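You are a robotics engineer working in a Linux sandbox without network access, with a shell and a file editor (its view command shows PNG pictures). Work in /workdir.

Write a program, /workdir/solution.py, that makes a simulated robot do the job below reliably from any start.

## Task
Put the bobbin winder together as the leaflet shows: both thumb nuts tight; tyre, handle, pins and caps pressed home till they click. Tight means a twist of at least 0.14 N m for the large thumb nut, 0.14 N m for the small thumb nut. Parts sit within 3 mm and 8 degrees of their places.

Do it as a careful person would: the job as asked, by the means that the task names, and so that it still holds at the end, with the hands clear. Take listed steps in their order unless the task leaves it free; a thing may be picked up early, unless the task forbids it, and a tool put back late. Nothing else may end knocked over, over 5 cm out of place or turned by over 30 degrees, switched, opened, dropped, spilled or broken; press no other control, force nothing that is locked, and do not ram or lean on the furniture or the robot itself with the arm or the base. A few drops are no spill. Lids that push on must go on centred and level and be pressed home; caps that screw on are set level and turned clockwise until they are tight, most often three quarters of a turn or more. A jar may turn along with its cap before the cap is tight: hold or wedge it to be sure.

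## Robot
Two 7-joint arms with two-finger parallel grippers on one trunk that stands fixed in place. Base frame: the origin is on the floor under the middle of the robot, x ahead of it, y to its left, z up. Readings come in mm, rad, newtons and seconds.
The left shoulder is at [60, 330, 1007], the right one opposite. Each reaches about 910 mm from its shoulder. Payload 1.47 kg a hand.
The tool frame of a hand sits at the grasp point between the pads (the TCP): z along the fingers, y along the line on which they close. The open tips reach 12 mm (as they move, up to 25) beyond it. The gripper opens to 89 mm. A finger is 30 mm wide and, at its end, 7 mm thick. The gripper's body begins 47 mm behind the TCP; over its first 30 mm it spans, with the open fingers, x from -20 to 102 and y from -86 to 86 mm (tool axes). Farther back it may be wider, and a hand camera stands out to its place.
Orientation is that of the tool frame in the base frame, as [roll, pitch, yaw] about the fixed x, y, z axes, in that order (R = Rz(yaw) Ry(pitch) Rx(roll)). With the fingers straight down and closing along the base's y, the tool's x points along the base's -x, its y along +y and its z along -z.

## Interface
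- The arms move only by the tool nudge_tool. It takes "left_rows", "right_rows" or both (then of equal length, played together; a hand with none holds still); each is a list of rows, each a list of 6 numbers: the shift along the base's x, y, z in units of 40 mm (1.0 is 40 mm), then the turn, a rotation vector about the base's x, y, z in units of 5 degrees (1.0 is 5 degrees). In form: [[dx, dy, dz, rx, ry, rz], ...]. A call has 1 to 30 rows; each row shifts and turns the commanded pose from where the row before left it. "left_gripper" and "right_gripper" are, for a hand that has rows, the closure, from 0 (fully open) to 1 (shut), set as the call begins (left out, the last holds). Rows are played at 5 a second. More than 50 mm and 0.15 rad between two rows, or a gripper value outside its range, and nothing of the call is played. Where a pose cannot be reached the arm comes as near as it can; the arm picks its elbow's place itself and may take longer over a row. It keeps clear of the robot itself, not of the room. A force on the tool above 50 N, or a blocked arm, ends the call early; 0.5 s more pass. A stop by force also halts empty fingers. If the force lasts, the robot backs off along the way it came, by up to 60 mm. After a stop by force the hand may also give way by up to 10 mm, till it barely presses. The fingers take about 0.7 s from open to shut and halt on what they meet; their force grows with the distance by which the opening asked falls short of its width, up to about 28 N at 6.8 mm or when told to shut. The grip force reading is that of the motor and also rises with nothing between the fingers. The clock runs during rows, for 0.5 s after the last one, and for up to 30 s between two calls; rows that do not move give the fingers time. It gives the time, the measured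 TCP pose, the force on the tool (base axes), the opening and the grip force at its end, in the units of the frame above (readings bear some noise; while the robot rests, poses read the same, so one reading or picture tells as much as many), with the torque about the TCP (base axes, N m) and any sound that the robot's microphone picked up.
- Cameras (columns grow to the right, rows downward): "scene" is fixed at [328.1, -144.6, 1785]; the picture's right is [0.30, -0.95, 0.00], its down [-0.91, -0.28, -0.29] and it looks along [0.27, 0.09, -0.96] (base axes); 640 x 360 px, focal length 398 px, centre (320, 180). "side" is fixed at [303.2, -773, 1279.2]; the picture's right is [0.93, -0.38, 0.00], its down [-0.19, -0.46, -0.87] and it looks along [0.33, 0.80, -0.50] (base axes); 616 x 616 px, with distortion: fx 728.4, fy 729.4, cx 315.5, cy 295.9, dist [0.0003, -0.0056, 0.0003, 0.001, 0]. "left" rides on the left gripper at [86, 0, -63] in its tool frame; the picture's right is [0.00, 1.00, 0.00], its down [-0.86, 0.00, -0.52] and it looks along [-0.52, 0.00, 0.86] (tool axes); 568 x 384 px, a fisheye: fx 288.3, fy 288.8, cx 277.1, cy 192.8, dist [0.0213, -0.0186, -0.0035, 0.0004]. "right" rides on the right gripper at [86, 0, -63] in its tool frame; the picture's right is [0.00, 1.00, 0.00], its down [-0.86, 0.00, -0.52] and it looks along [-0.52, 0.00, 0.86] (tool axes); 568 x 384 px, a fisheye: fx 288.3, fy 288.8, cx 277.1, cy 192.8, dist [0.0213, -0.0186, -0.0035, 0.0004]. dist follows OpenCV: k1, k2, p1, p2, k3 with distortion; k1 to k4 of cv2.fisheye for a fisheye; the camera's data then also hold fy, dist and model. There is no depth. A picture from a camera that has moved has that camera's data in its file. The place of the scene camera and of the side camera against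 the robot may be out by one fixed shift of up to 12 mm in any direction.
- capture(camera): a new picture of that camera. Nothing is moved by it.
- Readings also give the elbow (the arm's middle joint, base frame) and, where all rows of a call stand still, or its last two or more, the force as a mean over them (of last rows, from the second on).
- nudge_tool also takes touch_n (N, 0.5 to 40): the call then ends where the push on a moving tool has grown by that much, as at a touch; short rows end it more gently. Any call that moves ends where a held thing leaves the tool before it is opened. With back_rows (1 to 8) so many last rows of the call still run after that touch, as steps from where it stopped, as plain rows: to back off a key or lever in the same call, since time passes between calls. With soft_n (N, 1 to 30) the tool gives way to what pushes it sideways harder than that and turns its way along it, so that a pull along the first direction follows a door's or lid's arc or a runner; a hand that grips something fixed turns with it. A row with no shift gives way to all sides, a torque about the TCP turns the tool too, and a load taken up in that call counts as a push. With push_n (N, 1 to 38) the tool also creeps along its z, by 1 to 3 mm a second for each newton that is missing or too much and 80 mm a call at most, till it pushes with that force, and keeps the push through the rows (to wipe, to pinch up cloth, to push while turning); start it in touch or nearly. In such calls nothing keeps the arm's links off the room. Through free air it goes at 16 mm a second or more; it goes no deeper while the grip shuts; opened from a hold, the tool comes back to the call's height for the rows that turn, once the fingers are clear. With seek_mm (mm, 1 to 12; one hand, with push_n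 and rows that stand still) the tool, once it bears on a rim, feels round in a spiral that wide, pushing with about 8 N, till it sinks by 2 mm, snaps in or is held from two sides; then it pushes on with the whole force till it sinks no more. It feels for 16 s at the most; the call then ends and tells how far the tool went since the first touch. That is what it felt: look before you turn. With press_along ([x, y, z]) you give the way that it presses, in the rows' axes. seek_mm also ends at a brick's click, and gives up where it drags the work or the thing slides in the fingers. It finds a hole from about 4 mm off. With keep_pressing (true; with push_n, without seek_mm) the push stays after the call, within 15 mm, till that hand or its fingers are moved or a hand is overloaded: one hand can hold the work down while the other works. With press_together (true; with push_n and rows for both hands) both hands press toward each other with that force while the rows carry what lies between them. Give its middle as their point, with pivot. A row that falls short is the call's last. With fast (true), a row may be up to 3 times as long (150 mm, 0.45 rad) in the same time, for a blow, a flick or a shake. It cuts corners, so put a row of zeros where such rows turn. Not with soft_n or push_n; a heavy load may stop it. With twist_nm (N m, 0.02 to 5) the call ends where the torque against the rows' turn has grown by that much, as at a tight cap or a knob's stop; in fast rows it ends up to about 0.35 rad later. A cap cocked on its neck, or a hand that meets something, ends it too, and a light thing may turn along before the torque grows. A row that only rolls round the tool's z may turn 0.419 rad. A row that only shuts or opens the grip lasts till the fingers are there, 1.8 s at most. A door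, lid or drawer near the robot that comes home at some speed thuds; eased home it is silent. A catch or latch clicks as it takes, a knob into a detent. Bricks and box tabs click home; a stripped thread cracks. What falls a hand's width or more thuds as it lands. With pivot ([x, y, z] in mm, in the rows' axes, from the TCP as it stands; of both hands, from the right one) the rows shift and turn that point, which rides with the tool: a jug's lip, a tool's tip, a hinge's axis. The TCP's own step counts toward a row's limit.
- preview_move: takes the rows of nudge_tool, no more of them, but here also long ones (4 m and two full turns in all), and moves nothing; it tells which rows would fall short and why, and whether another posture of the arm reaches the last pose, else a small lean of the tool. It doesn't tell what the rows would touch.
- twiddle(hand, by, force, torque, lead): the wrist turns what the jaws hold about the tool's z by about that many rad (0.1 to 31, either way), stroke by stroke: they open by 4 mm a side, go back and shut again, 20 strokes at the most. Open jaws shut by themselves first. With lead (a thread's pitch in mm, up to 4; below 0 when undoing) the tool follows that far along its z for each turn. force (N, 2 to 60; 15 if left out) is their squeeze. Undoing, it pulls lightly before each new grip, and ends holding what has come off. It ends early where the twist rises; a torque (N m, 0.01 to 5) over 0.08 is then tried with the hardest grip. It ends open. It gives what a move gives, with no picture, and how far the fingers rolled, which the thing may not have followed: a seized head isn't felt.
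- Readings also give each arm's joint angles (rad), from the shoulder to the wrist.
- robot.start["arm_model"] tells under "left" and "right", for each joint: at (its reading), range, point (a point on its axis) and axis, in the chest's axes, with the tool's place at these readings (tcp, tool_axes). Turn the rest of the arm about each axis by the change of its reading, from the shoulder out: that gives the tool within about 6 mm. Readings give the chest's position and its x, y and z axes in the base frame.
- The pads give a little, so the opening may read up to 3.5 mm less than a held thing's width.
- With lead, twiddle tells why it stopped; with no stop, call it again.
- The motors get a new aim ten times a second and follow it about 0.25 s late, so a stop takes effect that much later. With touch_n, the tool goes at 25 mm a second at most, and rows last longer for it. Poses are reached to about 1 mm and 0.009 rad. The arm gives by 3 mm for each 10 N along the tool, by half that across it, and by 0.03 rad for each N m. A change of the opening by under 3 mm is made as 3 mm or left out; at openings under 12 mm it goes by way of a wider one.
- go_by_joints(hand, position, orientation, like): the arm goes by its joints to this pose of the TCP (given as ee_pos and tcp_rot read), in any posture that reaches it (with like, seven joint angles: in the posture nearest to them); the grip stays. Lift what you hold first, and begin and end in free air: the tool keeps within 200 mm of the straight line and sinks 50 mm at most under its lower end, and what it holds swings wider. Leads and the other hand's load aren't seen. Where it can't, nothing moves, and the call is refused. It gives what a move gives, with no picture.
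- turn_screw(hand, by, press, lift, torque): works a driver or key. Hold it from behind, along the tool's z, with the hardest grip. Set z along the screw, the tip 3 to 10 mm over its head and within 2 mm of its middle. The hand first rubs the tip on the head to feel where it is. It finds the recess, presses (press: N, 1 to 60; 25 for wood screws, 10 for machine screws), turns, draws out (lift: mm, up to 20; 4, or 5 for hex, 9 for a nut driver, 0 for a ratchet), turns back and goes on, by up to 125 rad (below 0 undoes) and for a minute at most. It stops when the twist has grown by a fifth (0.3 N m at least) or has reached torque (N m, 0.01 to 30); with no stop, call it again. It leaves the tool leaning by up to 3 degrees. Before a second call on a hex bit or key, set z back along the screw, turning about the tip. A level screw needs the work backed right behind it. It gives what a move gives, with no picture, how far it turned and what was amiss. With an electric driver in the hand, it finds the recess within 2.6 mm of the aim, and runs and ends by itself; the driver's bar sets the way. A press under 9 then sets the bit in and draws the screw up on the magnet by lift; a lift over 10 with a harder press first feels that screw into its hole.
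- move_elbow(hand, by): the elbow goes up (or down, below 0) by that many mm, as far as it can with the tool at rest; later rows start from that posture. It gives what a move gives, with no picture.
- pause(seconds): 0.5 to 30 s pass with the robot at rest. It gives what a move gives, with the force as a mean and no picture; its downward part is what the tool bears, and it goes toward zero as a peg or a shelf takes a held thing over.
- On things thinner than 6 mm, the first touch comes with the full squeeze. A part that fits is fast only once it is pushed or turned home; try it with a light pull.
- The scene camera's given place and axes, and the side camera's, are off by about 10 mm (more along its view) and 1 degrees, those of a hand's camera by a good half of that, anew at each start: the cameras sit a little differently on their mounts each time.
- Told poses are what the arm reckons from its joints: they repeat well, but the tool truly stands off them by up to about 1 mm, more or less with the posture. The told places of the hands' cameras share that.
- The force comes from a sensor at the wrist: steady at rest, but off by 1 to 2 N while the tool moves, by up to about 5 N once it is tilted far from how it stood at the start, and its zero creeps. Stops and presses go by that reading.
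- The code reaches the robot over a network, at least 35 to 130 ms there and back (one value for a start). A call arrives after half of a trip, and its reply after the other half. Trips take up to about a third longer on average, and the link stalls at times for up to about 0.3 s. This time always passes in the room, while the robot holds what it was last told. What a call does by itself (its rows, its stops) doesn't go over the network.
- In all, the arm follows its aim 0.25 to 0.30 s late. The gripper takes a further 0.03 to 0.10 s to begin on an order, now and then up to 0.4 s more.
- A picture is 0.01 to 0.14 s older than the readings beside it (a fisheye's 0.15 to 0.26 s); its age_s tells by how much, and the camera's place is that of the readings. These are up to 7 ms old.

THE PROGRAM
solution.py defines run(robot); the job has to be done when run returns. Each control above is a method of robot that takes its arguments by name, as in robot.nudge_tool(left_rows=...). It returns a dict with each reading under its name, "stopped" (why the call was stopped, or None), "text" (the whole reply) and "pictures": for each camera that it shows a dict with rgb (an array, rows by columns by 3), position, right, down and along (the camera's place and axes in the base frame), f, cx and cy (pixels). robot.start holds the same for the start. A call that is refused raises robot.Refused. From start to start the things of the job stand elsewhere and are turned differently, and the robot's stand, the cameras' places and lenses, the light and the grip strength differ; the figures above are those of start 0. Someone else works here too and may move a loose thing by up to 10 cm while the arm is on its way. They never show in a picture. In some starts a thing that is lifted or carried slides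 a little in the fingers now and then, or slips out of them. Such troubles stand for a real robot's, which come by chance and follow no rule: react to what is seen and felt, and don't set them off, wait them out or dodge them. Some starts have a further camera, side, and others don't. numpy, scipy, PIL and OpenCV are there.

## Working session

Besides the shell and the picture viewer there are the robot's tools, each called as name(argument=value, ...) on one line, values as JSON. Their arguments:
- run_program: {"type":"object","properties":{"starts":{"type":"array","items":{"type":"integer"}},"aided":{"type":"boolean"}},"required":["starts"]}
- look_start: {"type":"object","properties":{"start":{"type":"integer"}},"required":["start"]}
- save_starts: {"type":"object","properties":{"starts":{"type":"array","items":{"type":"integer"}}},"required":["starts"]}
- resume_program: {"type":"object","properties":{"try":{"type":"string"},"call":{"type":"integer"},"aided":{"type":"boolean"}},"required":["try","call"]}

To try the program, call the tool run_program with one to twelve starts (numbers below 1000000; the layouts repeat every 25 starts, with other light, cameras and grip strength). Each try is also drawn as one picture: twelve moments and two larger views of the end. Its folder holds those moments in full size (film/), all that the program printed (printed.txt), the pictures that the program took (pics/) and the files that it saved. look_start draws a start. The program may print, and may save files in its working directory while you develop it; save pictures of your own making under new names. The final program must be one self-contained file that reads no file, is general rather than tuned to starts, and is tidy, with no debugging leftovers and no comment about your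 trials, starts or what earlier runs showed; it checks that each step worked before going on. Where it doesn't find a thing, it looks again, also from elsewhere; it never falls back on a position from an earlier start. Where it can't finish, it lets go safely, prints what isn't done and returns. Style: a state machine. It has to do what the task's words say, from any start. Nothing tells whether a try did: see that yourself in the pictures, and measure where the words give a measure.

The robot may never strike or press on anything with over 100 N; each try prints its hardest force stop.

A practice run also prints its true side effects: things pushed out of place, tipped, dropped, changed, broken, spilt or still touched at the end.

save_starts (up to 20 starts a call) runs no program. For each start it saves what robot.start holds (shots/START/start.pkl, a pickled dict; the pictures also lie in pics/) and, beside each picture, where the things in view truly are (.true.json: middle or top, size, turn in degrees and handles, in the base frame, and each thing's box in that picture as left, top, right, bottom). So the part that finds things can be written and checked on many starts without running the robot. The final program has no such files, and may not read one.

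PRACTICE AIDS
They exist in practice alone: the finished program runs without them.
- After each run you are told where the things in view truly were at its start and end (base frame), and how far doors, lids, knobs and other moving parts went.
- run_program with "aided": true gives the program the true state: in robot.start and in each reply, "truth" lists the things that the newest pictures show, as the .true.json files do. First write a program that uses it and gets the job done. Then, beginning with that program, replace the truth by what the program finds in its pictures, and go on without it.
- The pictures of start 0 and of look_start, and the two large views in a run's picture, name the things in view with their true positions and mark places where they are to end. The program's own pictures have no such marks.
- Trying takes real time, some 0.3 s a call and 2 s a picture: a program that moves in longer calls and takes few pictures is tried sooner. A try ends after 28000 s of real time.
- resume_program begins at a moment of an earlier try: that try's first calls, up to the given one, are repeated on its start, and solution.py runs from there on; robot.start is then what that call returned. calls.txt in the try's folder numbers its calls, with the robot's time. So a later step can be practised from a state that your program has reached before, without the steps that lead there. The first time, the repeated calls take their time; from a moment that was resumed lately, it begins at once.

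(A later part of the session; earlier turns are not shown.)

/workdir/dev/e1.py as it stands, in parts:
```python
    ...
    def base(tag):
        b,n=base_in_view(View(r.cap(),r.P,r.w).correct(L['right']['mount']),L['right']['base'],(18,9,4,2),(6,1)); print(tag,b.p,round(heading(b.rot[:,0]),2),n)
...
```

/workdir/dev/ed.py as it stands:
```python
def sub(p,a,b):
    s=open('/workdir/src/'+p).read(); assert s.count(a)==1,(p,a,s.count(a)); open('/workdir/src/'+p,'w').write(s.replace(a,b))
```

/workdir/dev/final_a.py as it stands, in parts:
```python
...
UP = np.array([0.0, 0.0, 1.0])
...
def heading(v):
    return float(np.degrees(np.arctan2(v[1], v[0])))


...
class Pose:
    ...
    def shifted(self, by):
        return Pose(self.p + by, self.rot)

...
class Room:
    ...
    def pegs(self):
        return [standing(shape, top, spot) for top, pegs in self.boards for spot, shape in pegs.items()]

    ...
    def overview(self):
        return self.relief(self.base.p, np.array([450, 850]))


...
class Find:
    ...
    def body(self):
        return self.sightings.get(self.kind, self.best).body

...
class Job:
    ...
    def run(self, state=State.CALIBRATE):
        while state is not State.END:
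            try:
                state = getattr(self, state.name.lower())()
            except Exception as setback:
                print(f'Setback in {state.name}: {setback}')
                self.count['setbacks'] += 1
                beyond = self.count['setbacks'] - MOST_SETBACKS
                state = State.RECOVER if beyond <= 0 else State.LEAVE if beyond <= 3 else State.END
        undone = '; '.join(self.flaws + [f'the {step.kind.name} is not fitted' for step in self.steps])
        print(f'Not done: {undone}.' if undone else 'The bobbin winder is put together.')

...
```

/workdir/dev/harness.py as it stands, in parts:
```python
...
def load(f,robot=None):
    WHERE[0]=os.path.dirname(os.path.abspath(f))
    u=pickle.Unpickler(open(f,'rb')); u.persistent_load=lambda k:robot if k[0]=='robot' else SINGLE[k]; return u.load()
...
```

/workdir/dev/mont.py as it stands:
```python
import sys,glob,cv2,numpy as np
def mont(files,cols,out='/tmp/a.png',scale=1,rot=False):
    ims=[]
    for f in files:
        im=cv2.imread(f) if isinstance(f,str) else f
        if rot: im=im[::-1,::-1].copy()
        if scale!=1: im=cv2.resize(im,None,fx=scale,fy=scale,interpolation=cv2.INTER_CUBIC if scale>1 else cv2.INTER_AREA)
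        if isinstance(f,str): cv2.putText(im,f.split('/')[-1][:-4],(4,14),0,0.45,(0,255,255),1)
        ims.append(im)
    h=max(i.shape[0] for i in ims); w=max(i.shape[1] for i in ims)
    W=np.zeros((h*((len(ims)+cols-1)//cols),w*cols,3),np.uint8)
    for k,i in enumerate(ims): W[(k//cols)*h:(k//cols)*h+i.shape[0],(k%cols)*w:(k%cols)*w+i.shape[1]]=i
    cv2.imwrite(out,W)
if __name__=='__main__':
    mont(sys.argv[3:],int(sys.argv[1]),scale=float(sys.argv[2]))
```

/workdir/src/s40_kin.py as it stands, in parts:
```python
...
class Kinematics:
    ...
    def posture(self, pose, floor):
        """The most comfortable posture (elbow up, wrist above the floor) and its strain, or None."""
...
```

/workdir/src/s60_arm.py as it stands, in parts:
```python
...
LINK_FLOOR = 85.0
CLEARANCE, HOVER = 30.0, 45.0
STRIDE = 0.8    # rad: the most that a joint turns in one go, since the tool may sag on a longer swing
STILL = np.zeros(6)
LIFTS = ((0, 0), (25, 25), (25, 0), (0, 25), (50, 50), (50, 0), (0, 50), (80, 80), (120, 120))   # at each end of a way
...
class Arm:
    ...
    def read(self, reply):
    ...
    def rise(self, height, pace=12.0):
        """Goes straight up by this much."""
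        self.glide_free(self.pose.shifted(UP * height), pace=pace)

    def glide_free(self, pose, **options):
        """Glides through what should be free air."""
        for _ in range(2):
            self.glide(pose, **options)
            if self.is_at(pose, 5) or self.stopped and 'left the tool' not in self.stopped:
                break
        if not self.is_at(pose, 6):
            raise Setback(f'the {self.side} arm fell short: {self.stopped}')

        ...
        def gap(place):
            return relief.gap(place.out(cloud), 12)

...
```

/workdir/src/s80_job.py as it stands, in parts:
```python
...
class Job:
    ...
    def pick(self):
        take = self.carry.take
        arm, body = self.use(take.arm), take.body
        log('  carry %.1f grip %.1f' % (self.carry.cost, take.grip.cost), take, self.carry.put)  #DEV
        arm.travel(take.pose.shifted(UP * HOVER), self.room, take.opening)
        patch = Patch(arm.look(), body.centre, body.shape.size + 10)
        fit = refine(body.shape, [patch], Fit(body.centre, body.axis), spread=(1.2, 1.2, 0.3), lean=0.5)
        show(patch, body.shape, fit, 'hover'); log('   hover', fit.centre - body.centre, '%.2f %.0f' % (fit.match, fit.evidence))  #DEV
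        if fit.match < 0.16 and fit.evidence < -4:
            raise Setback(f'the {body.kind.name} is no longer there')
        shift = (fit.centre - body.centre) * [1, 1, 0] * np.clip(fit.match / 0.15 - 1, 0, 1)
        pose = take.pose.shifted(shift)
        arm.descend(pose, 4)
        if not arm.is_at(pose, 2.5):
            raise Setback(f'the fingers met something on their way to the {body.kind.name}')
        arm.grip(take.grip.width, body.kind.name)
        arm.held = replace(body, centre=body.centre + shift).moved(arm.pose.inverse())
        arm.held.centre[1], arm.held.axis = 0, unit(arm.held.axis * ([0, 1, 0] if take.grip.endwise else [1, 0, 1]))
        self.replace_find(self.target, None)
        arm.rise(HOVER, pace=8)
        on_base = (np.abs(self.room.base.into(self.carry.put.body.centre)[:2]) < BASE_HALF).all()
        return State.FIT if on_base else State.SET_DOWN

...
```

```bash
cd /workdir && cat dev/harness.py; ls runs/063_start100 runs/063_start100/v | head -30; grep -n -B6 -A3 "slipped" runs/063_start*/printed.txt | cut -c1-220 | head -60
```

```text
import sys,os,glob,pickle,time,traceback; sys.path[:0]=['/workdir/src','/workdir/dev']
import s10_geom, s80_job
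from s80_job import *
from draw import overlay
from mont import mont
np.set_printoptions(precision=2,suppress=True,linewidth=250,legacy='1.25')
SINGLE={('k',k.name):k for k in KINDS}; SINGLE.update({('s',k.name):k.shape for k in KINDS}); SINGLE.update({('t',i):s for i,s in enumerate(LEAFLET)})
SINGLE.update({('f',i):s for i,s in enumerate([*FIXTURES.values(),PEG,SOCKET,BOSS])})
IDS={id(v):k for k,v in SINGLE.items()}
class Pk(pickle.Pickler):
    def persistent_id(s,o):
        if id(o) in IDS: return IDS[id(o)]
        if isinstance(o,Spy): return ('robot',0)
    def reducer_override(s,o):
        if isinstance(o,View): d=dict(vars(o)); d['rgb']=None; d['mask']=None; return (revive,(d,))
        return NotImplemented
def revive(d):
    v=View.__new__(View); v.__dict__.update(d); f=glob.glob(WHERE[0]+'/../'+v.file+'.png'); v.rgb=cv2.imread(f[0])[...,::-1].copy() if f else None; return v
WHERE=['.']
def dump(o,f): Pk(open(f,'wb')).dump(o)
def load(f,robot=None):
    WHERE[0]=os.path.dirname(os.path.abspath(f))
    u=pickle.Unpickler(open(f,'rb')); u.persistent_load=lambda k:robot if k[0]=='robot' else SINGLE[k]; return u.load()
def rundir(run,k=None): return glob.glob('/workdir/runs/%03d_start%s/'%(int(run),'*' if k is None else k))[0]
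def st_repr(st):
    z=st.pose.rot[:,2]; return '[%s l%.0f to%.0f y%.0f %s o%.0f c%.1f]'%(st.arm.side[0],angle(z,-UP),wrap(heading(z)-st.arm.joints.azimuth(st.pose.p)),np.degrees(np.arcsin(st.pose.rot[2,1])),'top' if st.pose.rot[2,0]>=0 else 'low',st.opening,st.cost)
Stance.__repr__=st_repr
class Spy:
    def __init__(s,robot,n=0): s.robot=robot; s.start=robot.start; s.Refused=robot.Refused; s.n=n; s.job=None; s.clock=0; s.truth={}
    def do(s,name,a):
        try: return getattr(s.robot,name)(**a)
        except s.Refused as e: print('    REFUSED',name,e); raise
    def __getattr__(s,name):
        def call(**a):
            r=s.do(name,a); s.n+=1; s.clock=r.get('clock',s.clock)
            ex=' '.join(l for l in r['text'].split('\n') if l and not l.startswith(('left_','right_','clock','chest','left joints','right joints')))
            ex=re.sub(r"stops so far: \d+(, the hardest at \d+ N)? ?","",ex); ex=ex.replace('the force on the tool changed by as much as was asked','TOUCH').split('; the commanded')[0][:200]
            if name=='nudge_tool':
                h='left' if 'left_rows' in a else 'right'; opts={k:v for k,v in a.items() if k in('touch_n','push_n','twist_nm')}
                if opts or ex or a.get(h+'_gripper')==1 or abs(r[h+'_wrist_force'][2])>4.5:
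                    arm=[x for x in s.job.arms if x.side==h][0]; P=Pose(np.array(r[h+'_ee_pos'])+arm.offset,Rotation.from_euler('xyz',r[h+'_tcp_rot']).as_matrix())
                    w=s.job.room.base.into(arm.held.moved(P).foot if arm.held else P.p) if s.job.room else P.p
                    print('    #%d'%s.n,'foot' if arm.held else 'tcp',w.round(1),'F',np.round(r[h+'_wrist_force'],1),'w',r[h+'_gripper_width'],opts or '',ex)
            elif ex and name!='capture': print('    #%d'%s.n,name,ex)
            return r
        return call
def play(robot,frm=None,call=None,until=None,edit=None):
    sys.stdout=open('out.txt','w',1); spy=Spy(robot,call or 0); ims=[]; t0=time.process_time(); os.makedirs('ck',exist_ok=True)
    if frm is None: job,state=Job(spy),State.CALIBRATE
    else:
        job,state=load(sorted(glob.glob(rundir(*frm)+'ck/%04d_*.pkl'%call))[0],spy)
        for a in job.arms: a.read(robot.start); vars(a).setdefault("lost",None)
    spy.job=job
    look=Arm.look
    os.makedirs('v',exist_ok=True)
    def looking(a): v=look(a); v.file='v/%04d'%spy.n; cv2.imwrite(v.file+'.png',v.rgb[...,::-1]); return v
    Arm.look=looking
    def show_(patch,shape,fit,text,extra=''):
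        ims.append(overlay(patch,[(shape,fit)],170,'%d %s %s\n%s'%(spy.n,text,'%.2f'%fit.match if hasattr(fit,'match') else '',extra))); mont(ims,10,'fits.png')
    def state_(job,state):
        print('%s #%d %s t=%.0f cpu=%.0f'%(state.name,spy.n,job.steps[0].kind.name if job.steps else '',spy.clock,time.process_time()-t0))
        if not glob.glob('ck/%04d_*'%spy.n): dump((job,state),'ck/%04d_%s.pkl'%(spy.n,state.name))
        if until and until(job,state): raise SystemExit
    def error_(e):
        if not isinstance(e,Setback): traceback.print_exc(file=sys.stdout); raise SystemExit
    def fs(f): return ' '.join('%s:%.0f'%(k.name.replace(' ','_'),s.score) for k,s in f.sightings.items())
    def survey_(job,views):
        dump((job.room,views),'ck/survey_%04d.pkl'%spy.n)
        for f in job.finds:
            if f.kind or f.best.score>12: print('   find',f.kind and f.kind.name,f.body.centre.round(),'tilt %.0f'%angle(f.body.axis,UP),fs(f))
    def inspect_(job,old,new,views):
        dump((job.room,old,views,job.steps),'ck/inspect_%04d.pkl'%spy.n)
        if new:
            s=new.sightings.get(old.body.kind,new.best); b=s.body; print('   seen',b.kind.name,b.centre.round(1),'moved',(b.centre-old.body.centre).round(1),'tilt %.0f hd %.0f m %.2f c %.2f'%(angle(b.axis,UP),heading(b.axis),s.match,s.colour),fs(new))
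        else: b=old.body; print('   nothing at',b.kind.name,b.centre.round())
        for v in views: show_(Patch(v,b.centre,b.shape.size+10),b.shape,b,'insp',b.kind.name)
    def verify_(job,seat,seen,views):
        dump((job.room,job.step,seat,views),'ck/verify_%04d.pkl'%spy.n)
        for v in views: show_(Patch(v,seat.centre,seat.shape.size+10),seat.shape,seen.body,'ver %.2f'%seen.match,seat.kind.name)
    HOOKS.update(log=print,show=show_,state=state_,error=error_,survey=survey_,inspect=inspect_,verify=verify_)
    if edit: state=edit(job,state) or state
    try: job.run(state)
    except SystemExit: pass
    print('END t=%.0f cpu=%.0f'%(spy.clock,time.process_time()-t0))
runs/063_start100:
calls.txt
ck
film
film.png
fits.png
out.txt
pics
printed.txt
solution.py
v

runs/063_start100/v:
0007.png
0010.png
0015.png
0021.png
0027.png
0032.png
0038.png
0045.png
0059.png
0062.png
0066.png
0071.png
0077.png
0082.png
0088.png
0095.png
0109.png
```

```bash
cd /workdir && for d in runs/052_* runs/054_* runs/057_* runs/063_*; do l=$(grep -E "^Not done" $d/out.txt | cut -c1-70); [ -n "$l" ] && echo "$d: $l | $(grep -E '^Setback' $d/out.txt | sed 's/Setback in //' | tail -14 | cut -c1-60 | uniq -c | head -6 | tr '\n' ';' | tr -s ' ')"; done; echo; cat runs/05[247]_*/out.txt runs/063_*/out.txt | grep -E "^Setback" | sed 's/Setback in //' | cut -c1-70 | sort | uniq -c | sort -rn | head -50; echo; grep -h -B4 "slipped out" runs/05[247]_*/out.txt runs/063_*/out.txt | cut -c1-170 | grep -vE "hover|carry" | head -120
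```

```text
runs/052_start46: Not done: the drive wheel is not fitted; the large thumb nut is not fi | 
runs/054_start72: Not done: the brass bobbin is not fitted; the cotton spool is not fitt |  11 RECOVER: the right arm finds no free way; 3 LEAVE: the right arm finds no free way;
runs/054_start73: Not done: the tension spring is not fitted; the small thumb nut is not |  1 PICK: the spacer slipped out of the fingers; 1 FIT: the bobbin spindle slipped out of the fingers;
runs/057_start90: Not done: the felt pad has slid aside under the spool. | 
runs/057_start96: Not done: the felt pad has slid aside under the spool. |  1 PLAN: there is no way to grip the spool pin; 1 PICK: the fingers did not get hold of the spool pin;

     14 RECOVER: the right arm finds no free way
      4 VERIFY: the base was not seen where it had been
      3 LEAVE: the right arm finds no free way
      2 PICK: the thread guide slipped out of the fingers
      2 PICK: the spool pin slipped out of the fingers
      2 PICK: the fingers did not get hold of the spool pin
      2 PICK: the fingers did not get hold of the spacer
      2 PICK: the bobbin spindle slipped out of the fingers
      2 FIT: the small thumb nut slipped out of the fingers
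      2 FIT: the large thumb nut slipped out of the fingers
      1 SET_DOWN: the spool pin slipped out of the fingers
      1 SET_DOWN: the felt pad slipped out of the fingers
      1 SET_DOWN: the drive wheel slipped out of the fingers
      1 PLAN: there is no way to grip the spool pin
      1 PICK: the spacer slipped out of the fingers
      1 PICK: the spacer is no longer there
      1 PICK: the small thumb nut slipped out of the fingers
      1 PICK: the right arm finds no free way
      1 PICK: the large thumb nut is no longer there
      1 PICK: the fingers did not get hold of the large thumb nut
      1 PICK: the fingers did not get hold of the brass bobbin
      1 PICK: the drive wheel slipped out of the fingers
      1 INSPECT: the right arm was stopped on its way: stopped (right hand): t
      1 FIT: the spool cap slipped out of the fingers
      1 FIT: the spacer slipped out of the fingers
      1 FIT: the brass bobbin slipped out of the fingers
      1 FIT: the bobbin spindle slipped out of the fingers

    #477 tcp [  -8.7 -432.7   28.9] F [ 0.2 -1.   0.3] w 38.0 {'touch_n': 4} 
    #478 tcp [  -8.7 -432.7   29. ] F [-0.2 -0.9  0.6] w 30.0  
SET_DOWN #479 drive wheel t=678 cpu=99
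    #480 foot [ -60.1 -268.5   38.2] F [ 0.3 -1.   0.1] w 0.0  stopped in row 10 (right hand): the held thing left the tool
Setback in SET_DOWN: the drive wheel slipped out of the fingers
--
    #223 tcp [-142.8 -215.    19.8] F [0.2 0.2 0.4] w 28.1 {'touch_n': 4} 
    #224 tcp [-142.7 -215.    19.9] F [0.  0.5 0.4] w 19.5  
FIT #225 spacer t=323 cpu=70
    #226 foot [ -98.4 -167.5   43.5] F [-0.4  0.3  0.4] w 0.0  stopped in row 5 (left hand): the held thing left the tool
Setback in FIT: the spacer slipped out of the fingers
--
    #1305 tcp [-203.8 -337.3   13.5] F [-0.2  0.1  0.5] w 27.9 {'touch_n': 4} 
    #1306 tcp [-203.8 -337.3   13.6] F [-0.2  0.   0.6] w 20.0  
FIT #1307 brass bobbin t=1954 cpu=92
    #1308 foot [ -93.3 -157.5   49.2] F [0.  0.7 0.6] w 0.0  stopped in row 13 (left hand): the held thing left the tool
Setback in FIT: the brass bobbin slipped out of the fingers
--
    #303 tcp [101.  -67.6  23.4] F [0.3 0.3 0.1] w 27.9 {'touch_n': 6} 
    #304 tcp [100.9 -67.5  17.6] F [ 0.1 -0.1  0. ] w 27.9 {'touch_n': 4} 
    #305 tcp [100.9 -67.4  18. ] F [0.2 0.  0.2] w 19.5  
    #306 foot [109.  -64.1  29.8] F [ 0.2 -0.1 -0.2] w 0.0  stopped in row 6 (right hand): the held thing left the tool
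Setback in PICK: the bobbin spindle slipped out of the fingers
--
    #1701 tcp [-62.2 274.9  21.3] F [-0.5  0.1  0.2] w 34.0 {'touch_n': 4} 
    #1702 tcp [-62.3 275.1  21.1] F [-0.7  0.2  0.2] w 26.0  
FIT #1703 spool cap t=2356 cpu=145
    #1704 foot [ -9.9 173.   68.5] F [-0.6  0.4  0. ] w 0.0  stopped in row 8 (left hand): the held thing left the tool
Setback in FIT: the spool cap slipped out of the fingers
--
    #557 tcp [-134.5  -15.     9.8] F [-0.1  0.4  0.7] w 34.0 {'touch_n': 4} 
    #558 tcp [-134.4  -15.3   10. ] F [-0.2  0.2  0.9] w 25.6  
FIT #559 large thumb nut t=728 cpu=69
    #560 foot [-56.2 -40.6  55. ] F [-0.2  0.5  0.2] w 0.0  stopped in row 6 (right hand): the held thing left the tool
Setback in FIT: the large thumb nut slipped out of the fingers
--
    #212 tcp [-110.2 -465.5   20.6] F [0.7 0.8 0.1] w 27.9 {'touch_n': 6} 
    #213 tcp [-110.9 -465.2   14. ] F [ 0.3  1.  -0.2] w 27.9 {'touch_n': 4} 
    #214 tcp [-111.  -465.2   13.9] F [ 0.3  1.  -0.3] w 19.1  
    #215 foot [-108.5 -466.    29.6] F [ 0.5  1.  -0.4] w 0.0  stopped in row 6 (right hand): the held thing left the tool
Setback in PICK: the spacer slipped out of the fingers
--
    #463 tcp [-197.5 -326.9   14.6] F [-0.1  0.4 -0.2] w 27.9 {'touch_n': 4} 
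    #464 tcp [-197.5 -326.9   14.4] F [ 0.1  0.3 -0.2] w 19.6  
FIT #465 bobbin spindle t=597 cpu=81
    #466 foot [-154.7 -260.7   30.8] F [0.  0.3 0. ] w 0.0  stopped in row 5 (left hand): the held thing left the tool
Setback in FIT: the bobbin spindle slipped out of the fingers
--
    #461 tcp [ -69.8 -425.7   33.1] F [-0.2  0.4 -0.2] w 38.0 {'touch_n': 6} 
    #462 tcp [ -68.5 -425.7   27.5] F [ 0.   0.  -0.3] w 38.0 {'touch_n': 4} 
    #463 tcp [ -68.5 -425.6   27.6] F [ 0.1  0.1 -0.5] w 30.1  
    #464 foot [ -68.7 -422.1   34.8] F [ 0.   0.4 -0.3] w 0.0  stopped in row 6 (right hand): the held thing left the tool
Setback in PICK: the drive wheel slipped out of the fingers
--
    #1025 tcp [-189.9  390.9   16.6] F [-0.3  0.3 -0.6] w 30.0 {'touch_n': 4} 
    #1026 tcp [-189.7  390.8   16.9] F [-0.1  0.3 -0.1] w 21.4  
SET_DOWN #1027 spool pin t=1464 cpu=82
    #1028 foot [-100.1   25.5   43.9] F [-0.1  0.5  0.1] w 0.0  heard: thud stopped in row 21 (left hand): the held thing left the tool
Setback in SET_DOWN: the spool pin slipped out of the fingers
--
    #313 tcp [-170.9 -449.1   19.9] F [ 0.5  0.5 -0.2] w 27.9 {'touch_n': 6} 
    #314 tcp [-170.7 -447.3   14.4] F [ 0.2  0.4 -0.3] w 27.9 {'touch_n': 4} 
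    #315 tcp [-170.7 -447.3   14.5] F [ 0.2  0.3 -0.3] w 19.1  
    #316 foot [-166.  -448.8   29.1] F [ 0.4  0.3 -0.6] w 0.0  stopped in row 6 (right hand): the held thing left the tool
Setback in PICK: the bobbin spindle slipped out of the fingers
--
    #1090 tcp [-34.7 158.6  24.4] F [-0.2 -0.9 -0.2] w 29.9 {'touch_n': 6} 
    #1091 tcp [-35.2 159.2  18.5] F [-0.1 -1.1 -0.2] w 29.9 {'touch_n': 4} 
    #1092 tcp [-35.3 159.2  18.4] F [-0.3 -0.7 -0.4] w 21.1  
    #1093 foot [-35.3 160.8  37.2] F [-0.1 -0.7 -0.6] w 0.0  stopped in row 6 (left hand): the held thing left the tool
Setback in PICK: the small thumb nut slipped out of the fingers
--
    #557 tcp [-132.   -12.6   11.2] F [0.4 0.  0.4] w 34.0 {'touch_n': 4} 
    #558 tcp [-132.1  -12.6   11.2] F [0.3 0.2 0.4] w 25.5  
FIT #559 large thumb nut t=734 cpu=71
    #560 foot [-45.5 -43.5  65.5] F [0.2 0.1 0.5] w 0.0  stopped in row 7 (right hand): the held thing left the tool
Setback in FIT: the large thumb nut slipped out of the fingers
--
    #202 tcp [89.4 34.5 21.9] F [-0.2  0.4  0.1] w 22.0 {'touch_n': 6} 
    #203 tcp [89.4 34.5 16.1] F [-0.1  0.4  0.2] w 22.0 {'touch_n': 4} 
    #204 tcp [89.3 34.4 16.3] F [-0.1  0.2  0.5] w 14.0  
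    #205 foot [78.2 50.6 35.1] F [-0.1  0.2  0.2] w 0.0  stopped in row 6 (left hand): the held thing left the tool
Setback in PICK: the thread guide slipped out of the fingers
--
    #873 tcp [ -3.3 437.9  12.4] F [-0.2 -0.5  0.1] w 30.0 {'touch_n': 4} 
    #874 tcp [ -3.3 437.9  12.5] F [-0.2 -0.5  0.2] w 21.2  
FIT #875 small thumb nut t=1202 cpu=86
    #876 foot [-13.5 299.7  39.3] F [ 0.  -0.7  0. ] w 0.0  stopped in row 9 (left hand): the held thing left the tool
Setback in FIT: the small thumb nut slipped out of the fingers
--
    #1234 tcp [-54.7 201.8  26. ] F [-0.3 -0.4  0.1] w 42.0 {'touch_n': 4} 
    #1235 tcp [-54.5 201.6  26.2] F [-0.1 -0.1  0.1] w 33.5  
SET_DOWN #1236 spool pin t=1748 cpu=121
    #1237 foot [-125.    79.4   29.4] F [-0.2  0.  -0.2] w 0.0  stopped in row 10 (left hand): the held thing left the tool
Setback in SET_DOWN: the felt pad slipped out of the fingers
--
    #1259 tcp [-208.8  288.6   18.9] F [-0.3  0.6 -0.6] w 29.9 {'touch_n': 6} 
    #1260 tcp [-209.6  287.5   13. ] F [-0.4  0.5 -0.6] w 29.9 {'touch_n': 4} 
    #1261 tcp [-209.6  287.5   13. ] F [-0.2  0.5 -0.6] w 21.2  
    #1262 foot [-221.2  319.    37.7] F [-0.3  0.6 -0.4] w 0.0  stopped in row 6 (left hand): the held thing left the tool
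Setback in PICK: the spool pin slipped out of the fingers
--
    #869 tcp [-101.9  454.9   12.1] F [-0.2  0.5  0.6] w 29.9 {'touch_n': 4} 
    #870 tcp [-101.9  454.8   12.1] F [-0.3  0.5  0.6] w 21.6  
FIT #871 small thumb nut t=1189 cpu=80
    #872 foot [-93.8 403.3  32.1] F [-0.2  0.   0.7] w 0.0  stopped in row 4 (left hand): the held thing left the tool
Setback in FIT: the small thumb nut slipped out of the fingers
--
    #1241 tcp [-170.8   60.    16.5] F [-0.6  0.3  1.1] w 22.1 {'touch_n': 6} 
    #1242 tcp [-170.5   59.8   11.2] F [-0.5  0.3  1.6] w 22.1 {'touch_n': 4} 
    #1243 tcp [-170.4   59.7   11.3] F [-0.4  0.6  1.6] w 14.0  
    #1244 foot [-154.2   94.3   25. ] F [-0.4  0.4  1.5] w 0.0  stopped in row 5 (left hand): the held thing left the tool
Setback in PICK: the thread guide slipped out of the fingers
--
    #1230 tcp [-117.9  472.    18.1] F [-0.7  1.1  1.8] w 29.9 {'touch_n': 6} 
    #1231 tcp [-118.6  470.8   13.6] F [-0.5  0.9  1.6] w 29.9 {'touch_n': 4} 
    #1232 tcp [-118.9  470.6   13. ] F [-0.8  0.7  1.9] w 21.1  
    #1233 foot [-137.6  497.5   42.3] F [-0.6  0.9  1.6] w 0.0  stopped in row 6 (left hand): the held thing left the tool
Setback in PICK: the spool pin slipped out of the fingers
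```

```bash
cd /workdir && cat dev/ed.py dev/whole.py dev/rep.sh; cat > /tmp/fr.py <<'E'
import sys; sys.path.insert(0,'/workdir/dev')
from harness import *
for d in sorted(glob.glob('/workdir/runs/063_start*/')):
    fs=sorted(glob.glob(d+'ck/*_PICK.pkl')+glob.glob(d+'ck/*_PLAN.pkl'))
    job,_=load(fs[0]); r=job.room
    xs=[]
    for f in fs:
        j,_=load(f); xs.append((round(j.target.body.centre[0]-j.room.front),j.target.body.kind.name))
    print(d[-9:],'base-front %.0f'%(r.base.p[0]-r.front),'pegs',sorted(round(p.centre[0]-r.front) for p in r.pegs())[:3],[round(heading(t.rot[:,0]),1) for t,_ in r.boards],sorted(xs)[:6])
E
python /tmp/fr.py
```

```text
def sub(p,a,b):
    s=open('/workdir/src/'+p).read(); assert s.count(a)==1,(p,a,s.count(a)); open('/workdir/src/'+p,'w').write(s.replace(a,b))
import sys; sys.path.insert(0,'/workdir/dev')
from harness import play
def run(robot): play(robot)
cd /workdir; date; f=out.txt; ls runs/$1_*/out.txt >/dev/null 2>&1 || f=printed.txt
grep -E "Setback|Not done|put together|REFUSED|Traceback|passed its limit|blocked" runs/$1_start*/$f | sed "s|runs/$1_start||; s|/$f:| |" | uniq -c | cut -c5-200
start100/ base-front 230 pegs [96, 96, 96] [-3.8, -0.1] [(22, 'thread guide'), (27, 'tension spring'), (62, 'large thumb nut'), (85, 'crank handle'), (100, 'crank handle'), (100, 'rubber tyre')]
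start101/ base-front 230 pegs [90, 92, 96] [-1.5, 2.1] [(63, 'large thumb nut'), (82, 'bobbin spindle'), (97, 'spool pin'), (98, 'spool pin'), (99, 'crank handle'), (99, 'tension disc')]
start102/ base-front 230 pegs [96, 96, 96] [-0.4, -0.1] [(23, 'spool pin'), (25, 'brass bobbin'), (51, 'spool pin'), (56, 'spacer'), (81, 'bobbin spindle'), (86, 'bobbin spindle')]
start103/ base-front 230 pegs [87, 89, 91] [1.8, -0.1] [(15, 'rubber tyre'), (64, 'thread guide'), (70, 'thread guide'), (87, 'brass bobbin'), (88, 'tension disc'), (90, 'tension disc')]
start104/ base-front 232 pegs [96, 96, 96] [0.1, -0.0] [(21, 'spacer'), (24, 'tension spring'), (33, 'spacer'), (53, 'rubber tyre'), (58, 'bobbin spindle'), (78, 'brass bobbin')]
start105/ base-front 232 pegs [97, 97, 97] [-0.0, 0.1] [(22, 'crank handle'), (34, 'tension spring'), (42, 'spacer'), (97, 'tension disc'), (97, 'tension disc'), (99, 'crank handle')]
start106/ base-front 232 pegs [86, 95, 96] [-8.7, 0.0] [(8, 'small thumb nut'), (14, 'brass bobbin'), (25, 'large thumb nut'), (35, 'rubber tyre'), (49, 'thread guide'), (85, 'tension disc')]
start107/ base-front 232 pegs [96, 96, 96] [4.5, 0.0] [(35, 'thread guide'), (51, 'spacer'), (81, 'rubber tyre'), (88, 'spool pin'), (89, 'spacer'), (100, 'crank handle')]
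start108/ base-front 232 pegs [96, 96, 96] [0.1, 0.0] [(29, 'thread guide'), (45, 'drive wheel'), (47, 'bobbin spindle'), (69, 'brass bobbin'), (80, 'large thumb nut'), (96, 'tension disc')]
start109/ base-front 230 pegs [82, 86, 90] [-4.0, -0.1] [(32, 'bobbin spindle'), (51, 'large thumb nut'), (80, 'thread guide'), (82, 'tension disc'), (86, 'tension disc'), (97, 'drive wheel')]
start110/ base-front 230 pegs [95, 96, 96] [0.0, -0.1] [(2, 'large thumb nut'), (13, 'brass bobbin'), (25, 'tension spring'), (28, 'spacer'), (35, 'crank handle'), (53, 'rubber tyre')]
start121/ base-front 232 pegs [95, 96, 96] [7.3, 0.1] [(18, 'crank handle'), (60, 'bobbin spindle'), (97, 'spool pin'), (100, 'drive wheel'), (102, 'crank handle'), (102, 'small thumb nut')]
```

```bash
cd /workdir && cp -r src dev/src_064 && cat > /tmp/e.py <<'E'
import sys; sys.path.insert(0,'/workdir/dev')
from ed import sub
sub('s60_arm.py','''CLEARANCE, HOVER = 30.0, 45.0
''','''CLEARANCE, HOVER = 30.0, 45.0
BRINK = 75.0    # the strip along the table's edge from which a falling part may go overboard
''')
sub('s60_arm.py','''    def glide_free(self, pose, **options):''','''    def way_in(self, room, first):
        """The rest of a lift after this first rise: from the table's brink it slants inward, as far as that is free."""
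        wanted = min(room.front + BRINK - self.load().centre[0], 60)
        if wanted > 10:
            relief, cloud = room.overview(), self.pose.out(self.cloud()) + UP * first
            for inward in (wanted, wanted / 2):
                way = np.linspace(np.zeros(3), [inward, 0, HOVER - first], 11)[1:]
                if relief.gap(cloud + way[:, None], 5).min() > 5:
                    return way[-1]
        return None

    def lift(self, room, first=10.0):
        """Lifts the held part, and draws it in over the table if it lay at the edge."""
        slant = self.way_in(room, first)
        self.rise(HOVER if slant is None else first, pace=8)
        if slant is not None:
            self.glide_free(self.pose.shifted(slant), pace=12)

    def glide_free(self, pose, **options):''')
sub('s80_job.py','''        arm.rise(HOVER, pace=8)
        on_base''','''        arm.lift(self.room)
        on_base''')
E
python /tmp/e.py && cat > /tmp/fr2.py <<'E'
import sys; sys.path.insert(0,'/workdir/dev')
from harness import *
for d in sorted(glob.glob('/workdir/runs/063_start*/')):
    out=[]
    for f in sorted(glob.glob(d+'ck/*_FIT.pkl')+glob.glob(d+'ck/*_SET_DOWN.pkl')):
        j,_=load(f); a=j.arm
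        if a.held is None: continue
        a.pose=a.pose.shifted(-UP*HOVER)
        x=a.load().centre[0]-j.room.front
        if x<70:
            t=time.time(); w=a.way_in(j.room,10.); 
            ok=None if w is None else a.posture(a.pose.shifted(UP*10+w),j.room)
            out.append('%s x%.0f %s %s'%(a.held.kind.name.split()[-1],x,None if w is None else round(w[0]),'' if ok is None else 'NOPOST' if ok[0] is None else 'dq%.2f'%np.abs(ok[0]-a.angles).max()))
    print(d[-9:],'; '.join(out))
E
python /tmp/fr2.py; cat src/s40_kin.py | sed -n 1,105p
```

```text
start100/ nut x62 13 dq0.05; spring x27 48 dq0.19; guide x22 53 NOPOST
start101/ nut x63 12 dq0.04
start102/ spacer x56 19 dq0.08; pin x52 23 dq0.09; bobbin x24 51 dq0.19
start103/ tyre x15 60 NOPOST
start104/ spacer x33 42 dq0.16; spindle x57 18 dq0.06; tyre x52 23 dq0.13; spring x25 50 dq0.20
start105/ spacer x42 33 dq0.12; handle x21 54 dq0.20; spring x34 41 dq0.17
start106/ tyre x35 40 dq0.15; nut x25 50 dq0.19; nut x8 60 dq0.23; guide x50 25 dq0.09; bobbin x14 60 dq0.22
start107/ spacer x51 24 dq0.09; guide x34 41 dq0.17
start108/ spindle x48 27 dq0.11; wheel x44 31 dq0.37; guide x29 46 dq0.16; bobbin x68 None 
start109/ spindle x32 43 dq0.21; nut x51 24 dq0.10
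start110/ spacer x28 47 dq0.20; spindle x57 18 dq0.07; tyre x52 23 dq0.08; nut x2 60 dq0.23; handle x35 40 dq0.18; spring x25 50 dq0.25; bobbin x12 60 dq0.23
start121/ spindle x59 16 dq0.06; handle x18 57 dq0.63
from s10_geom import *
# ----------------------------------------------------------------------------
# The arm's joints
# ----------------------------------------------------------------------------


def spin(angles, axis):
    """Rotation matrices about the y (1) or z (2) axis, for angles in rad."""
    angles = np.asarray(angles, float)
    i, j = (2, 0) if axis == 1 else (0, 1)
    rot = np.zeros(angles.shape + (3, 3))
    rot[..., axis, axis] = 1
    rot[..., i, i] = rot[..., j, j] = np.cos(angles)
    rot[..., j, i] = np.sin(angles)
    rot[..., i, j] = -np.sin(angles)
    return rot


class Kinematics:
    """Forward and closed-form inverse kinematics of one arm."""

    UPPER = np.array([52.5, 0.0, 293.0])
    FORE = np.array([-77.5, 0.0, 342.5])
    HAND = np.array([-76.0, 0.0, 246.8])
    TOOL = np.diag([-1.0, -1.0, 1.0])
    SPAN = 640.0

    def __init__(self, model, chest):
        self.shoulder = np.array(model['point'][0]) + chest
        self.sense = np.array([np.sign(model['axis'][0][2]), 1.0] * 4)[:7]
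        self.limits = np.array(model['range'])

    def azimuth(self, point):
        return heading(point - self.shoulder)

    def stretch(self, p, rot):
        """How far the wrist has to be from the shoulder at least."""
        z = rot[..., 2]
        back = p - self.HAND[2] * z - self.shoulder
        along = (back * z).sum(-1)
        aside = np.sqrt(np.maximum((back * back).sum(-1) - along ** 2, 0))
        return np.hypot(along, aside + self.HAND[0])

    def forward(self, q):
        """The tool's pose, the elbow and the wrist."""
        a = q * self.sense
        rot = spin(a[0], 2) @ spin(a[1], 1) @ spin(a[2], 2)
        elbow = self.shoulder + rot @ self.UPPER
        rot = rot @ spin(a[3], 1)
        wrist = elbow + rot @ self.FORE
        rot = rot @ spin(a[4], 2) @ spin(a[5], 1)
        return Pose(wrist + rot @ self.HAND, rot @ spin(a[6], 2) @ self.TOOL), elbow, wrist

    def way(self, start, angles, goal, count):
        """The poses that the tool passes from the start while the joints go evenly from these angles to the goal."""
        poses = [self.forward(q)[0] for q in np.linspace(angles, goal, count)]
        return [pose.shifted(share * (start.p - poses[0].p)) for pose, share in zip(poses, np.linspace(1, 0, count))]

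    def postures(self, pose):
        """Joint angles that reach the pose, with their elbows and wrists."""
        a7 = np.tile(np.radians(np.arange(-166.0, 167.0, 2.0)), 2)
        side = np.repeat([1.0, -1.0], len(a7) // 2)
        r6 = pose.rot @ self.TOOL @ spin(-a7, 2)
        reach = pose.p - r6 @ self.HAND - self.shoulder
        far = np.linalg.norm(reach, axis=1)
        upper, fore = norm(self.UPPER), norm(self.FORE)
        bend = np.arccos(np.clip((far ** 2 - upper ** 2 - fore ** 2) / (2 * upper * fore), -1, 1))
        a4 = bend + np.arctan2(self.UPPER[0], self.UPPER[2]) - np.arctan2(self.FORE[0], self.FORE[2])
        r4 = spin(a4, 1)
        local = unit(self.UPPER + r4 @ self.FORE)
        local_y = np.broadcast_to(level(90), local.shape)
        local_frame = np.stack([local, local_y, cross(local, local_y)], -1)
        forearm = np.einsum('nij,ni->nj', local_frame, r4[:, :, 2])
        out = unit(reach)
        left = unit(cross(UP, out))
        high = cross(out, left)
        axis6 = r6[:, :, 1]
        c, s = (axis6 * high).sum(1) * forearm[:, 2], -(axis6 * left).sum(1) * forearm[:, 2]
        ratio = -(axis6 * out).sum(1) * forearm[:, 0] / (np.hypot(c, s) + 1e-9)
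        swivel = np.arctan2(s, c) + side * np.arccos(np.clip(ratio, -1, 1))
        y = left * np.cos(swivel)[:, None] + high * np.sin(swivel)[:, None]
        r3 = np.stack([out, y, cross(out, y)], -1) @ local_frame.transpose(0, 2, 1)
        wrist = (r3 @ r4).transpose(0, 2, 1) @ r6
        a5 = np.arctan2(-wrist[:, 0, 1], wrist[:, 1, 1])
        a6 = np.arctan2(-wrist[:, 2, 0], wrist[:, 2, 2])
        flip = np.where((r3[:, :2, 2] * out[:, :2]).sum(1) < 0, -1.0, 1.0)
        a1 = np.arctan2(flip * r3[:, 1, 2], flip * r3[:, 0, 2])
        a2 = flip * np.arccos(np.clip(r3[:, 2, 2], -1, 1))
        a3 = np.arctan2(flip * r3[:, 2, 1], -flip * r3[:, 2, 0])
        q = np.stack([a1, a2, a3, a4, a5, a6, a7], 1) * self.sense
        good = (far < self.SPAN + 6) & (np.abs(ratio) <= 1)
        good &= ((q > self.limits[:, 0] + 0.15) & (q < self.limits[:, 1] - 0.15)).all(1)
        return q[good], (self.shoulder + r3 @ self.UPPER)[good], (self.shoulder + reach)[good], swivel[good]

    def posture(self, pose, floor):
        """The most comfortable posture (elbow up, wrist above the floor) and its strain, or None."""
        q, elbow, wrist, swivel = self.postures(pose)
        if not len(q):
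            return None, np.inf
        strain = (wrap(np.degrees(swivel)) / 50) ** 2 + (q[:, 2] / 1.8) ** 2 + (q[:, 4] / 1.6) ** 2
        strain += (np.maximum(np.abs(q[:, 6]) - 2.1, 0) / 0.35) ** 2 + (np.maximum(0.8 - q[:, 3], 0) / 0.25) ** 2
        strain += (np.maximum(q[:, 3] - 2.65, 0) / 0.2) ** 2
        strain += 100 * (np.minimum(elbow[:, 2] - 60, wrist[:, 2]) < floor)
        best = int(strain.argmin())
        return (q[best], strain[best]) if strain[best] < 8 else (None, np.inf)
```

```bash
cd /workdir && python - <<'E'
import re
p='src/s60_arm.py'; s=open(p).read()
a=s.index('    def way_in('); b=s.index('    def glide_free(')
s=s[:a]+'''    def lift(self, room):
        """Lifts the held part; one that lay at the table's edge is also drawn in over the table."""
        inside = self.drawn_in(room)
        self.rise(LIFT_OFF if inside else HOVER, pace=8)
        if inside:
            self.glide_free(inside, pace=12)

    def drawn_in(self, room):
        """Where a lift that slants away from the table's edge ends; None if it is not needed or not free."""
        wanted = min(room.front + BRINK - self.load().centre[0], 60)
        for inward in (wanted, wanted / 2) if wanted > 15 else ():
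            end = self.pose.shifted(np.array([inward, 0, HOVER]))
            way = np.linspace(UP * LIFT_OFF, end.p - self.pose.p, 11)[1:]
            angles = self.posture(end, room)[0]
            if angles is not None and np.abs(angles - self.angles).max() < 0.5:
                if room.overview().gap(self.pose.out(self.cloud()) + way[:, None], 5).min() > 5:
                    return end
        return None

'''+s[b:]
s=s.replace("CLEARANCE, HOVER = 30.0, 45.0","LIFT_OFF, CLEARANCE, HOVER = 10.0, 30.0, 45.0")
open(p,'w').write(s)
E
cat > /tmp/fr2.py <<'E'
import sys; sys.path.insert(0,'/workdir/dev')
from harness import *
for d in sorted(glob.glob('/workdir/runs/063_start*/')):
    out=[]
    for f in sorted(glob.glob(d+'ck/*_FIT.pkl')+glob.glob(d+'ck/*_SET_DOWN.pkl')):
        j,_=load(f); a=j.arm
        if a.held is None: continue
        a.pose=a.pose.shifted(-UP*HOVER)
        x=a.load().centre[0]-j.room.front
        if x<60:
            q=a.posture(a.pose,j.room)[0]
            if q is not None: a.angles=q
            t=time.time(); w=a.drawn_in(j.room); 
            out.append('%s x%.0f %s %.2fs'%(a.held.kind.name.split()[-1],x,None if w is None else round((w.p-a.pose.p)[0]),time.time()-t))
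    print(d[-9:],'; '.join(out))
E
python /tmp/fr2.py; grep -n "class Pose" -A25 src/s10_geom.py
```

```text
start100/ spring x27 48 0.06s; guide x22 27 0.03s
start101/ 
start102/ spacer x56 19 0.03s; pin x52 23 0.03s; bobbin x24 51 0.03s
start103/ tyre x15 30 0.03s
start104/ spacer x33 42 0.03s; spindle x57 18 0.03s; tyre x52 23 0.03s; spring x25 50 0.03s
start105/ spacer x42 33 0.03s; handle x21 54 0.03s; spring x34 41 0.03s
start106/ tyre x35 40 0.03s; nut x25 50 0.03s; nut x8 60 0.03s; guide x50 13 0.03s; bobbin x14 60 0.03s
start107/ spacer x51 24 0.03s; guide x34 41 0.03s
start108/ spindle x48 27 0.03s; wheel x44 31 0.03s; guide x29 46 0.03s
start109/ spindle x32 43 0.03s; nut x51 24 0.03s
start110/ spacer x28 47 0.03s; spindle x57 18 0.03s; tyre x52 23 0.03s; nut x2 60 0.03s; handle x35 40 0.03s; spring x25 50 0.03s; bobbin x12 60 0.03s
start121/ spindle x59 16 0.03s; handle x18 29 0.03s
97:class Pose:
98-    p: np.ndarray
99-    rot: np.ndarray
100-
101-    def out(self, local):
102-        return np.asarray(local) @ self.rot.T + self.p
103-
104-    def into(self, world):
105-        return (np.asarray(world) - self.p) @ self.rot
106-
107-    def __matmul__(self, other):
108-        return Pose(self.out(other.p), self.rot @ other.rot)
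109-
110-    def inverse(self):
111-        return Pose(-self.p @ self.rot, self.rot.T)
112-
113-    def shifted(self, by):
114-        return Pose(self.p + by, self.rot)
115-
116-    def turned(self, rot, about):
117-        return Pose(about + rot @ (self.p - about), rot @ self.rot)
118-
119-    def toward(self, other, share):
120-        return Pose(self.p + share * (other.p - self.p), turn(share * rotvec_of(other.rot @ self.rot.T)) @ self.rot)
```

```bash
cd /workdir && sed -n 200,363p src/s50_find.py
```

```text
    starts = []
    for family in attitudes(kind):
        fits = best(family)
        starts += fits[:1] + [fit for fit in fits if angle(fit.axis, fits[0].axis) > 120][:1]
    if shape.height > 30:
        for axis in [start.axis for start in starts if abs(start.axis[2]) < 0.6]:
            starts += best(level(heading(axis) + yaw) * sind(angle(axis, UP) + tip) + UP * cosd(angle(axis, UP) + tip)
                           for yaw in (-3, 0, 3) for tip in (-16, -9, 9, 16))[:1]
    least = max(0.6 * max(start.evidence for start in starts), 2)
    return settle(kind, patches, [start for start in starts if start.evidence > least], ground)


def sight_at(kind, spot, views, room, ground):
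    """The best sighting of this kind at a place that stands out in the mosaic, or None."""
    reach = 8 + 0.15 * kind.shape.height
    patches = patches_at(views, room, spot, kind.shape.size + abs(kind.shape.balance) + reach + 16)
    seen = sight(kind, patches, spot, reach, ground) if len(patches) > 1 else None
    if seen and seen.body.centre[0] < room.front - 5:
        seen.score *= 0.5   # the table's edge passes for many things
    return seen


def overlap(first, second):
    """Whether two bodies claim the same room, more than by touching."""
    if norm(first.centre - second.centre) > first.shape.size + second.shape.size:
        return False
    for a, b in ((first, second), (second, first)):
        offsets = a.points()[::11] - b.centre
        along = offsets @ b.axis
        aside = np.sqrt(np.maximum((offsets ** 2).sum(1) - along ** 2, 0))
        if np.mean(aside < b.shape.girth(along, 1.0)) > 0.25:
            return True
    return False


@dataclass(eq=False)
class Find:
    """Something that lies about, with its best sighting as each kind that it might be."""

    sightings: dict
    kind: Kind = None   # what it is taken for
    close: bool = False  # whether it has been seen from near by
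    trust: float = 1.0  # sinks when it cannot be picked up

    @property
    def best(self):
        return max(self.sightings.values(), key=lambda seen: seen.score)

    @property
    def body(self):
        return self.sightings.get(self.kind, self.best).body

    def claim(self, kind):
        """How well it passes for this kind: 1 for a clear sighting that no other kind beats."""
        score = self.sightings[kind].score if kind in self.sightings else 0.0
        return self.trust * score / max(self.best.score, CLEAR_SCORE)


def gather(sightings, room):
    """Puts sightings of the same thing together, and leaves out those of what is on the base already."""
    finds = []
    for seen in sorted((seen for seen in sightings if seen and seen.score > LEAST_SCORE), key=lambda seen: -seen.score):
        if not any(overlap(body, seen.body) for body in room.mounted()):
            find = next((find for find in finds if overlap(find.best.body, seen.body)), None)
            if find is None:
                finds.append(Find({seen.body.kind: seen}))
            else:
                find.sightings.setdefault(seen.body.kind, seen)
    return finds


def identify(finds, kinds):
    """Shares out the kinds, one for each part that is still loose, in the way that suits the finds best."""
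    claims = np.array([[find.claim(kind) for kind in kinds] for find in finds]).reshape(len(finds), len(kinds))
    for find in finds:
        find.kind = None
    for row, col in zip(*linear_sum_assignment(-claims)):
        finds[row].kind = kinds[col] if claims[row, col] > 0 else None


def find_parts(views, mosaic, area, room, kinds):
    """Looks for these kinds at the most striking places first, and farther down the list for those still wanting."""
    ground = room.relief(room.base.p, TABLE_HALF, without=room.loose)
    sightings, finds, wanting = [], [], list(dict.fromkeys(kinds))
    for first, last in ((0, 14), (14, 40), (40, 100)):
        sightings += [sight_at(kind, spot, views, room, ground)
                      for kind in wanting for spot in mosaic.peaks(kind, area)[first:last]]
        finds = gather(sightings, room)
        identify(finds, kinds)
        wanting = [kind for kind in wanting
                   if sum(find.kind is kind and find.claim(kind) > 0.85 for find in finds) < kinds.count(kind)]
    return finds


def find_again(find, views, room, kinds):
    """What close views show where the find was, tried as every kind of a like colour; None if nothing is there."""
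    old = find.body
    spot = old.centre + old.shape.balance * old.axis
    ground = room.relief(spot, 150, without=room.loose)
    alike = [kind for kind in dict.fromkeys(kinds)
             if kind in find.sightings or set(kind.colours) & set(old.kind.colours)]
    sightings = []
    for kind in alike:
        patches = patches_at(views, room, spot, kind.shape.size + abs(kind.shape.balance) + 30)
        if len(patches) > 1:
            before = [seen.body for seen in find.sightings.values() if seen.body.kind is kind]
            sightings += [sight(kind, patches, spot, 14, ground), settle(kind, patches, before, ground)]
    others = [body for body in room.loose if body is not old]
    fresh = [new for new in gather(sightings, room) if not any(overlap(new.best.body, body) for body in others)]
    return min(fresh, default=None,
               key=lambda new: norm(new.best.body.centre - old.centre) / 4 - new.claim(old.kind) * 10)


def find_crank(wheel, views, with_handle, offsets):
    """The wheel's crank as it is best seen, at one of these angles from where it was thought to be, and the match."""
    patches = [Patch(view, wheel.centre, 65) for view in views]
    start = across(wheel.axis)[0] if wheel.crank is None else wheel.crank
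    shape = HANDLE.shape if with_handle else CRANK_PIN
    fits = []
    for offset in offsets:
        crank = turn(wheel.axis * offset) @ start
        foot = replace(wheel, crank=crank).crank_pin().foot
        fits.append((crank, judge(shape, patches, foot + wheel.axis * shape.height / 2, wheel.axis).match))
    return max(fits, key=lambda fit: fit[1])


def find_on_post(step, seat, views):
    """The best sighting of the step's part anywhere between its seat and the top of its post."""
    way = step.entry - step.seat
    patches = [Patch(view, seat.centre + UP * way / 2, seat.shape.size + way / 2 + 8) for view in views]
    fits = [refine(seat.shape, patches, Fit(seat.centre + UP * lift, UP), (1.8, 1.2, 1.0, 0.8), (0.7, 0.7, 1.5), 1.0)
            for lift in np.arange(0, way + 2, 2.5)]
    if step.finish is Finish.CLICK:
        axes = [level(yaw) * sind(tilt) + UP * cosd(tilt) for tilt in (3.5, 7, 10.5) for yaw in range(0, 360, 30)]
        fits += [refine(seat.shape, patches, Fit(seat.foot + UP * 4 + axis * seat.shape.height / 2, axis),
                        (1.8, 1.2, 1.0, 0.8), (1.0, 1.0, 1.5), 2.0) for axis in axes]
    found = [Sighting(replace(seat, centre=fit.centre, axis=fit.axis), fit.match, colour_share(seat.kind, patches, fit),
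                      fit.evidence + 6) for fit in fits]
    log('   on post', [(round(s.body.centre[2] - seat.centre[2], 1), round(angle(s.body.axis, UP)), round(s.match, 2), round(s.colour, 2)) for s in found[:1] + sorted(found, key=lambda s: -s.score)[:1]])  #DEV
    return max(found, key=lambda seen: seen.score * min(seen.colour / 0.35, 1) * (1.3 if seen is found[0] else 1))


def find_pin_tip(pin, bare, views):
    """How far aside the tip of the spool pin is, which has play in its socket; this much of it has to be bare."""
    stem, height = rod(2.5, bare, 0.8), pin.shape.height
    patches = [Patch(view, pin.foot + UP * (height - bare / 2), bare / 2 + 14) for view in views]
    axes = [UP] + [unit(UP + 0.035 * level(yaw)) for yaw in range(0, 360, 60)]
    fit = max((refine(stem, patches, Fit(pin.foot + axis * (height - bare / 2), axis), spread=(1, 1, 0.5), lean=2)
               for axis in axes), key=lambda fit: fit.evidence)
    log('   tip', fit.centre + fit.axis * bare / 2 - pin.foot - UP * height, '%.2f' % fit.match)  #DEV
    return (fit.centre + fit.axis * bare / 2 - pin.foot) * [1, 1, 0] * (fit.match > 0.25)


def find_felt(felt, spool, views):
    """How far aside the felt is under the spool."""
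    patches = [Patch(view, felt.centre, felt.shape.size + 16) for view in views]
    for patch in patches:
        patch.hide(spool.points()[::20])
    shifts = [np.zeros(3)] + [9 * level(yaw) for yaw in range(0, 360, 20)]
    fits = [refine(felt.shape, patches, Fit(felt.centre + shift, UP), spread=(2, 2, 0.3), lean=1) for shift in shifts]
    scores = [(fit.evidence + 6) * min(colour_share(FELT, patches, fit) / 0.5, 1) for fit in fits]
    log('   felt', [(round(norm(fits[i].centre - felt.centre), 1), round(fits[i].match, 2), round(fits[i].evidence), round(colour_share(FELT, patches, fits[i]), 2)) for i in (0, max(range(len(fits)), key=lambda i: scores[i] - 99 * (norm(fits[i].centre - felt.centre) < 5)))])  #DEV
    return (fits[np.argmax(scores)].centre - felt.centre) * [1, 1, 0]
```

```bash
cd /workdir && df -h . | tail -1 && cp dev/whole.py solution.py
```

```text
/dev/vda        252G   24G   58G  29% /
```

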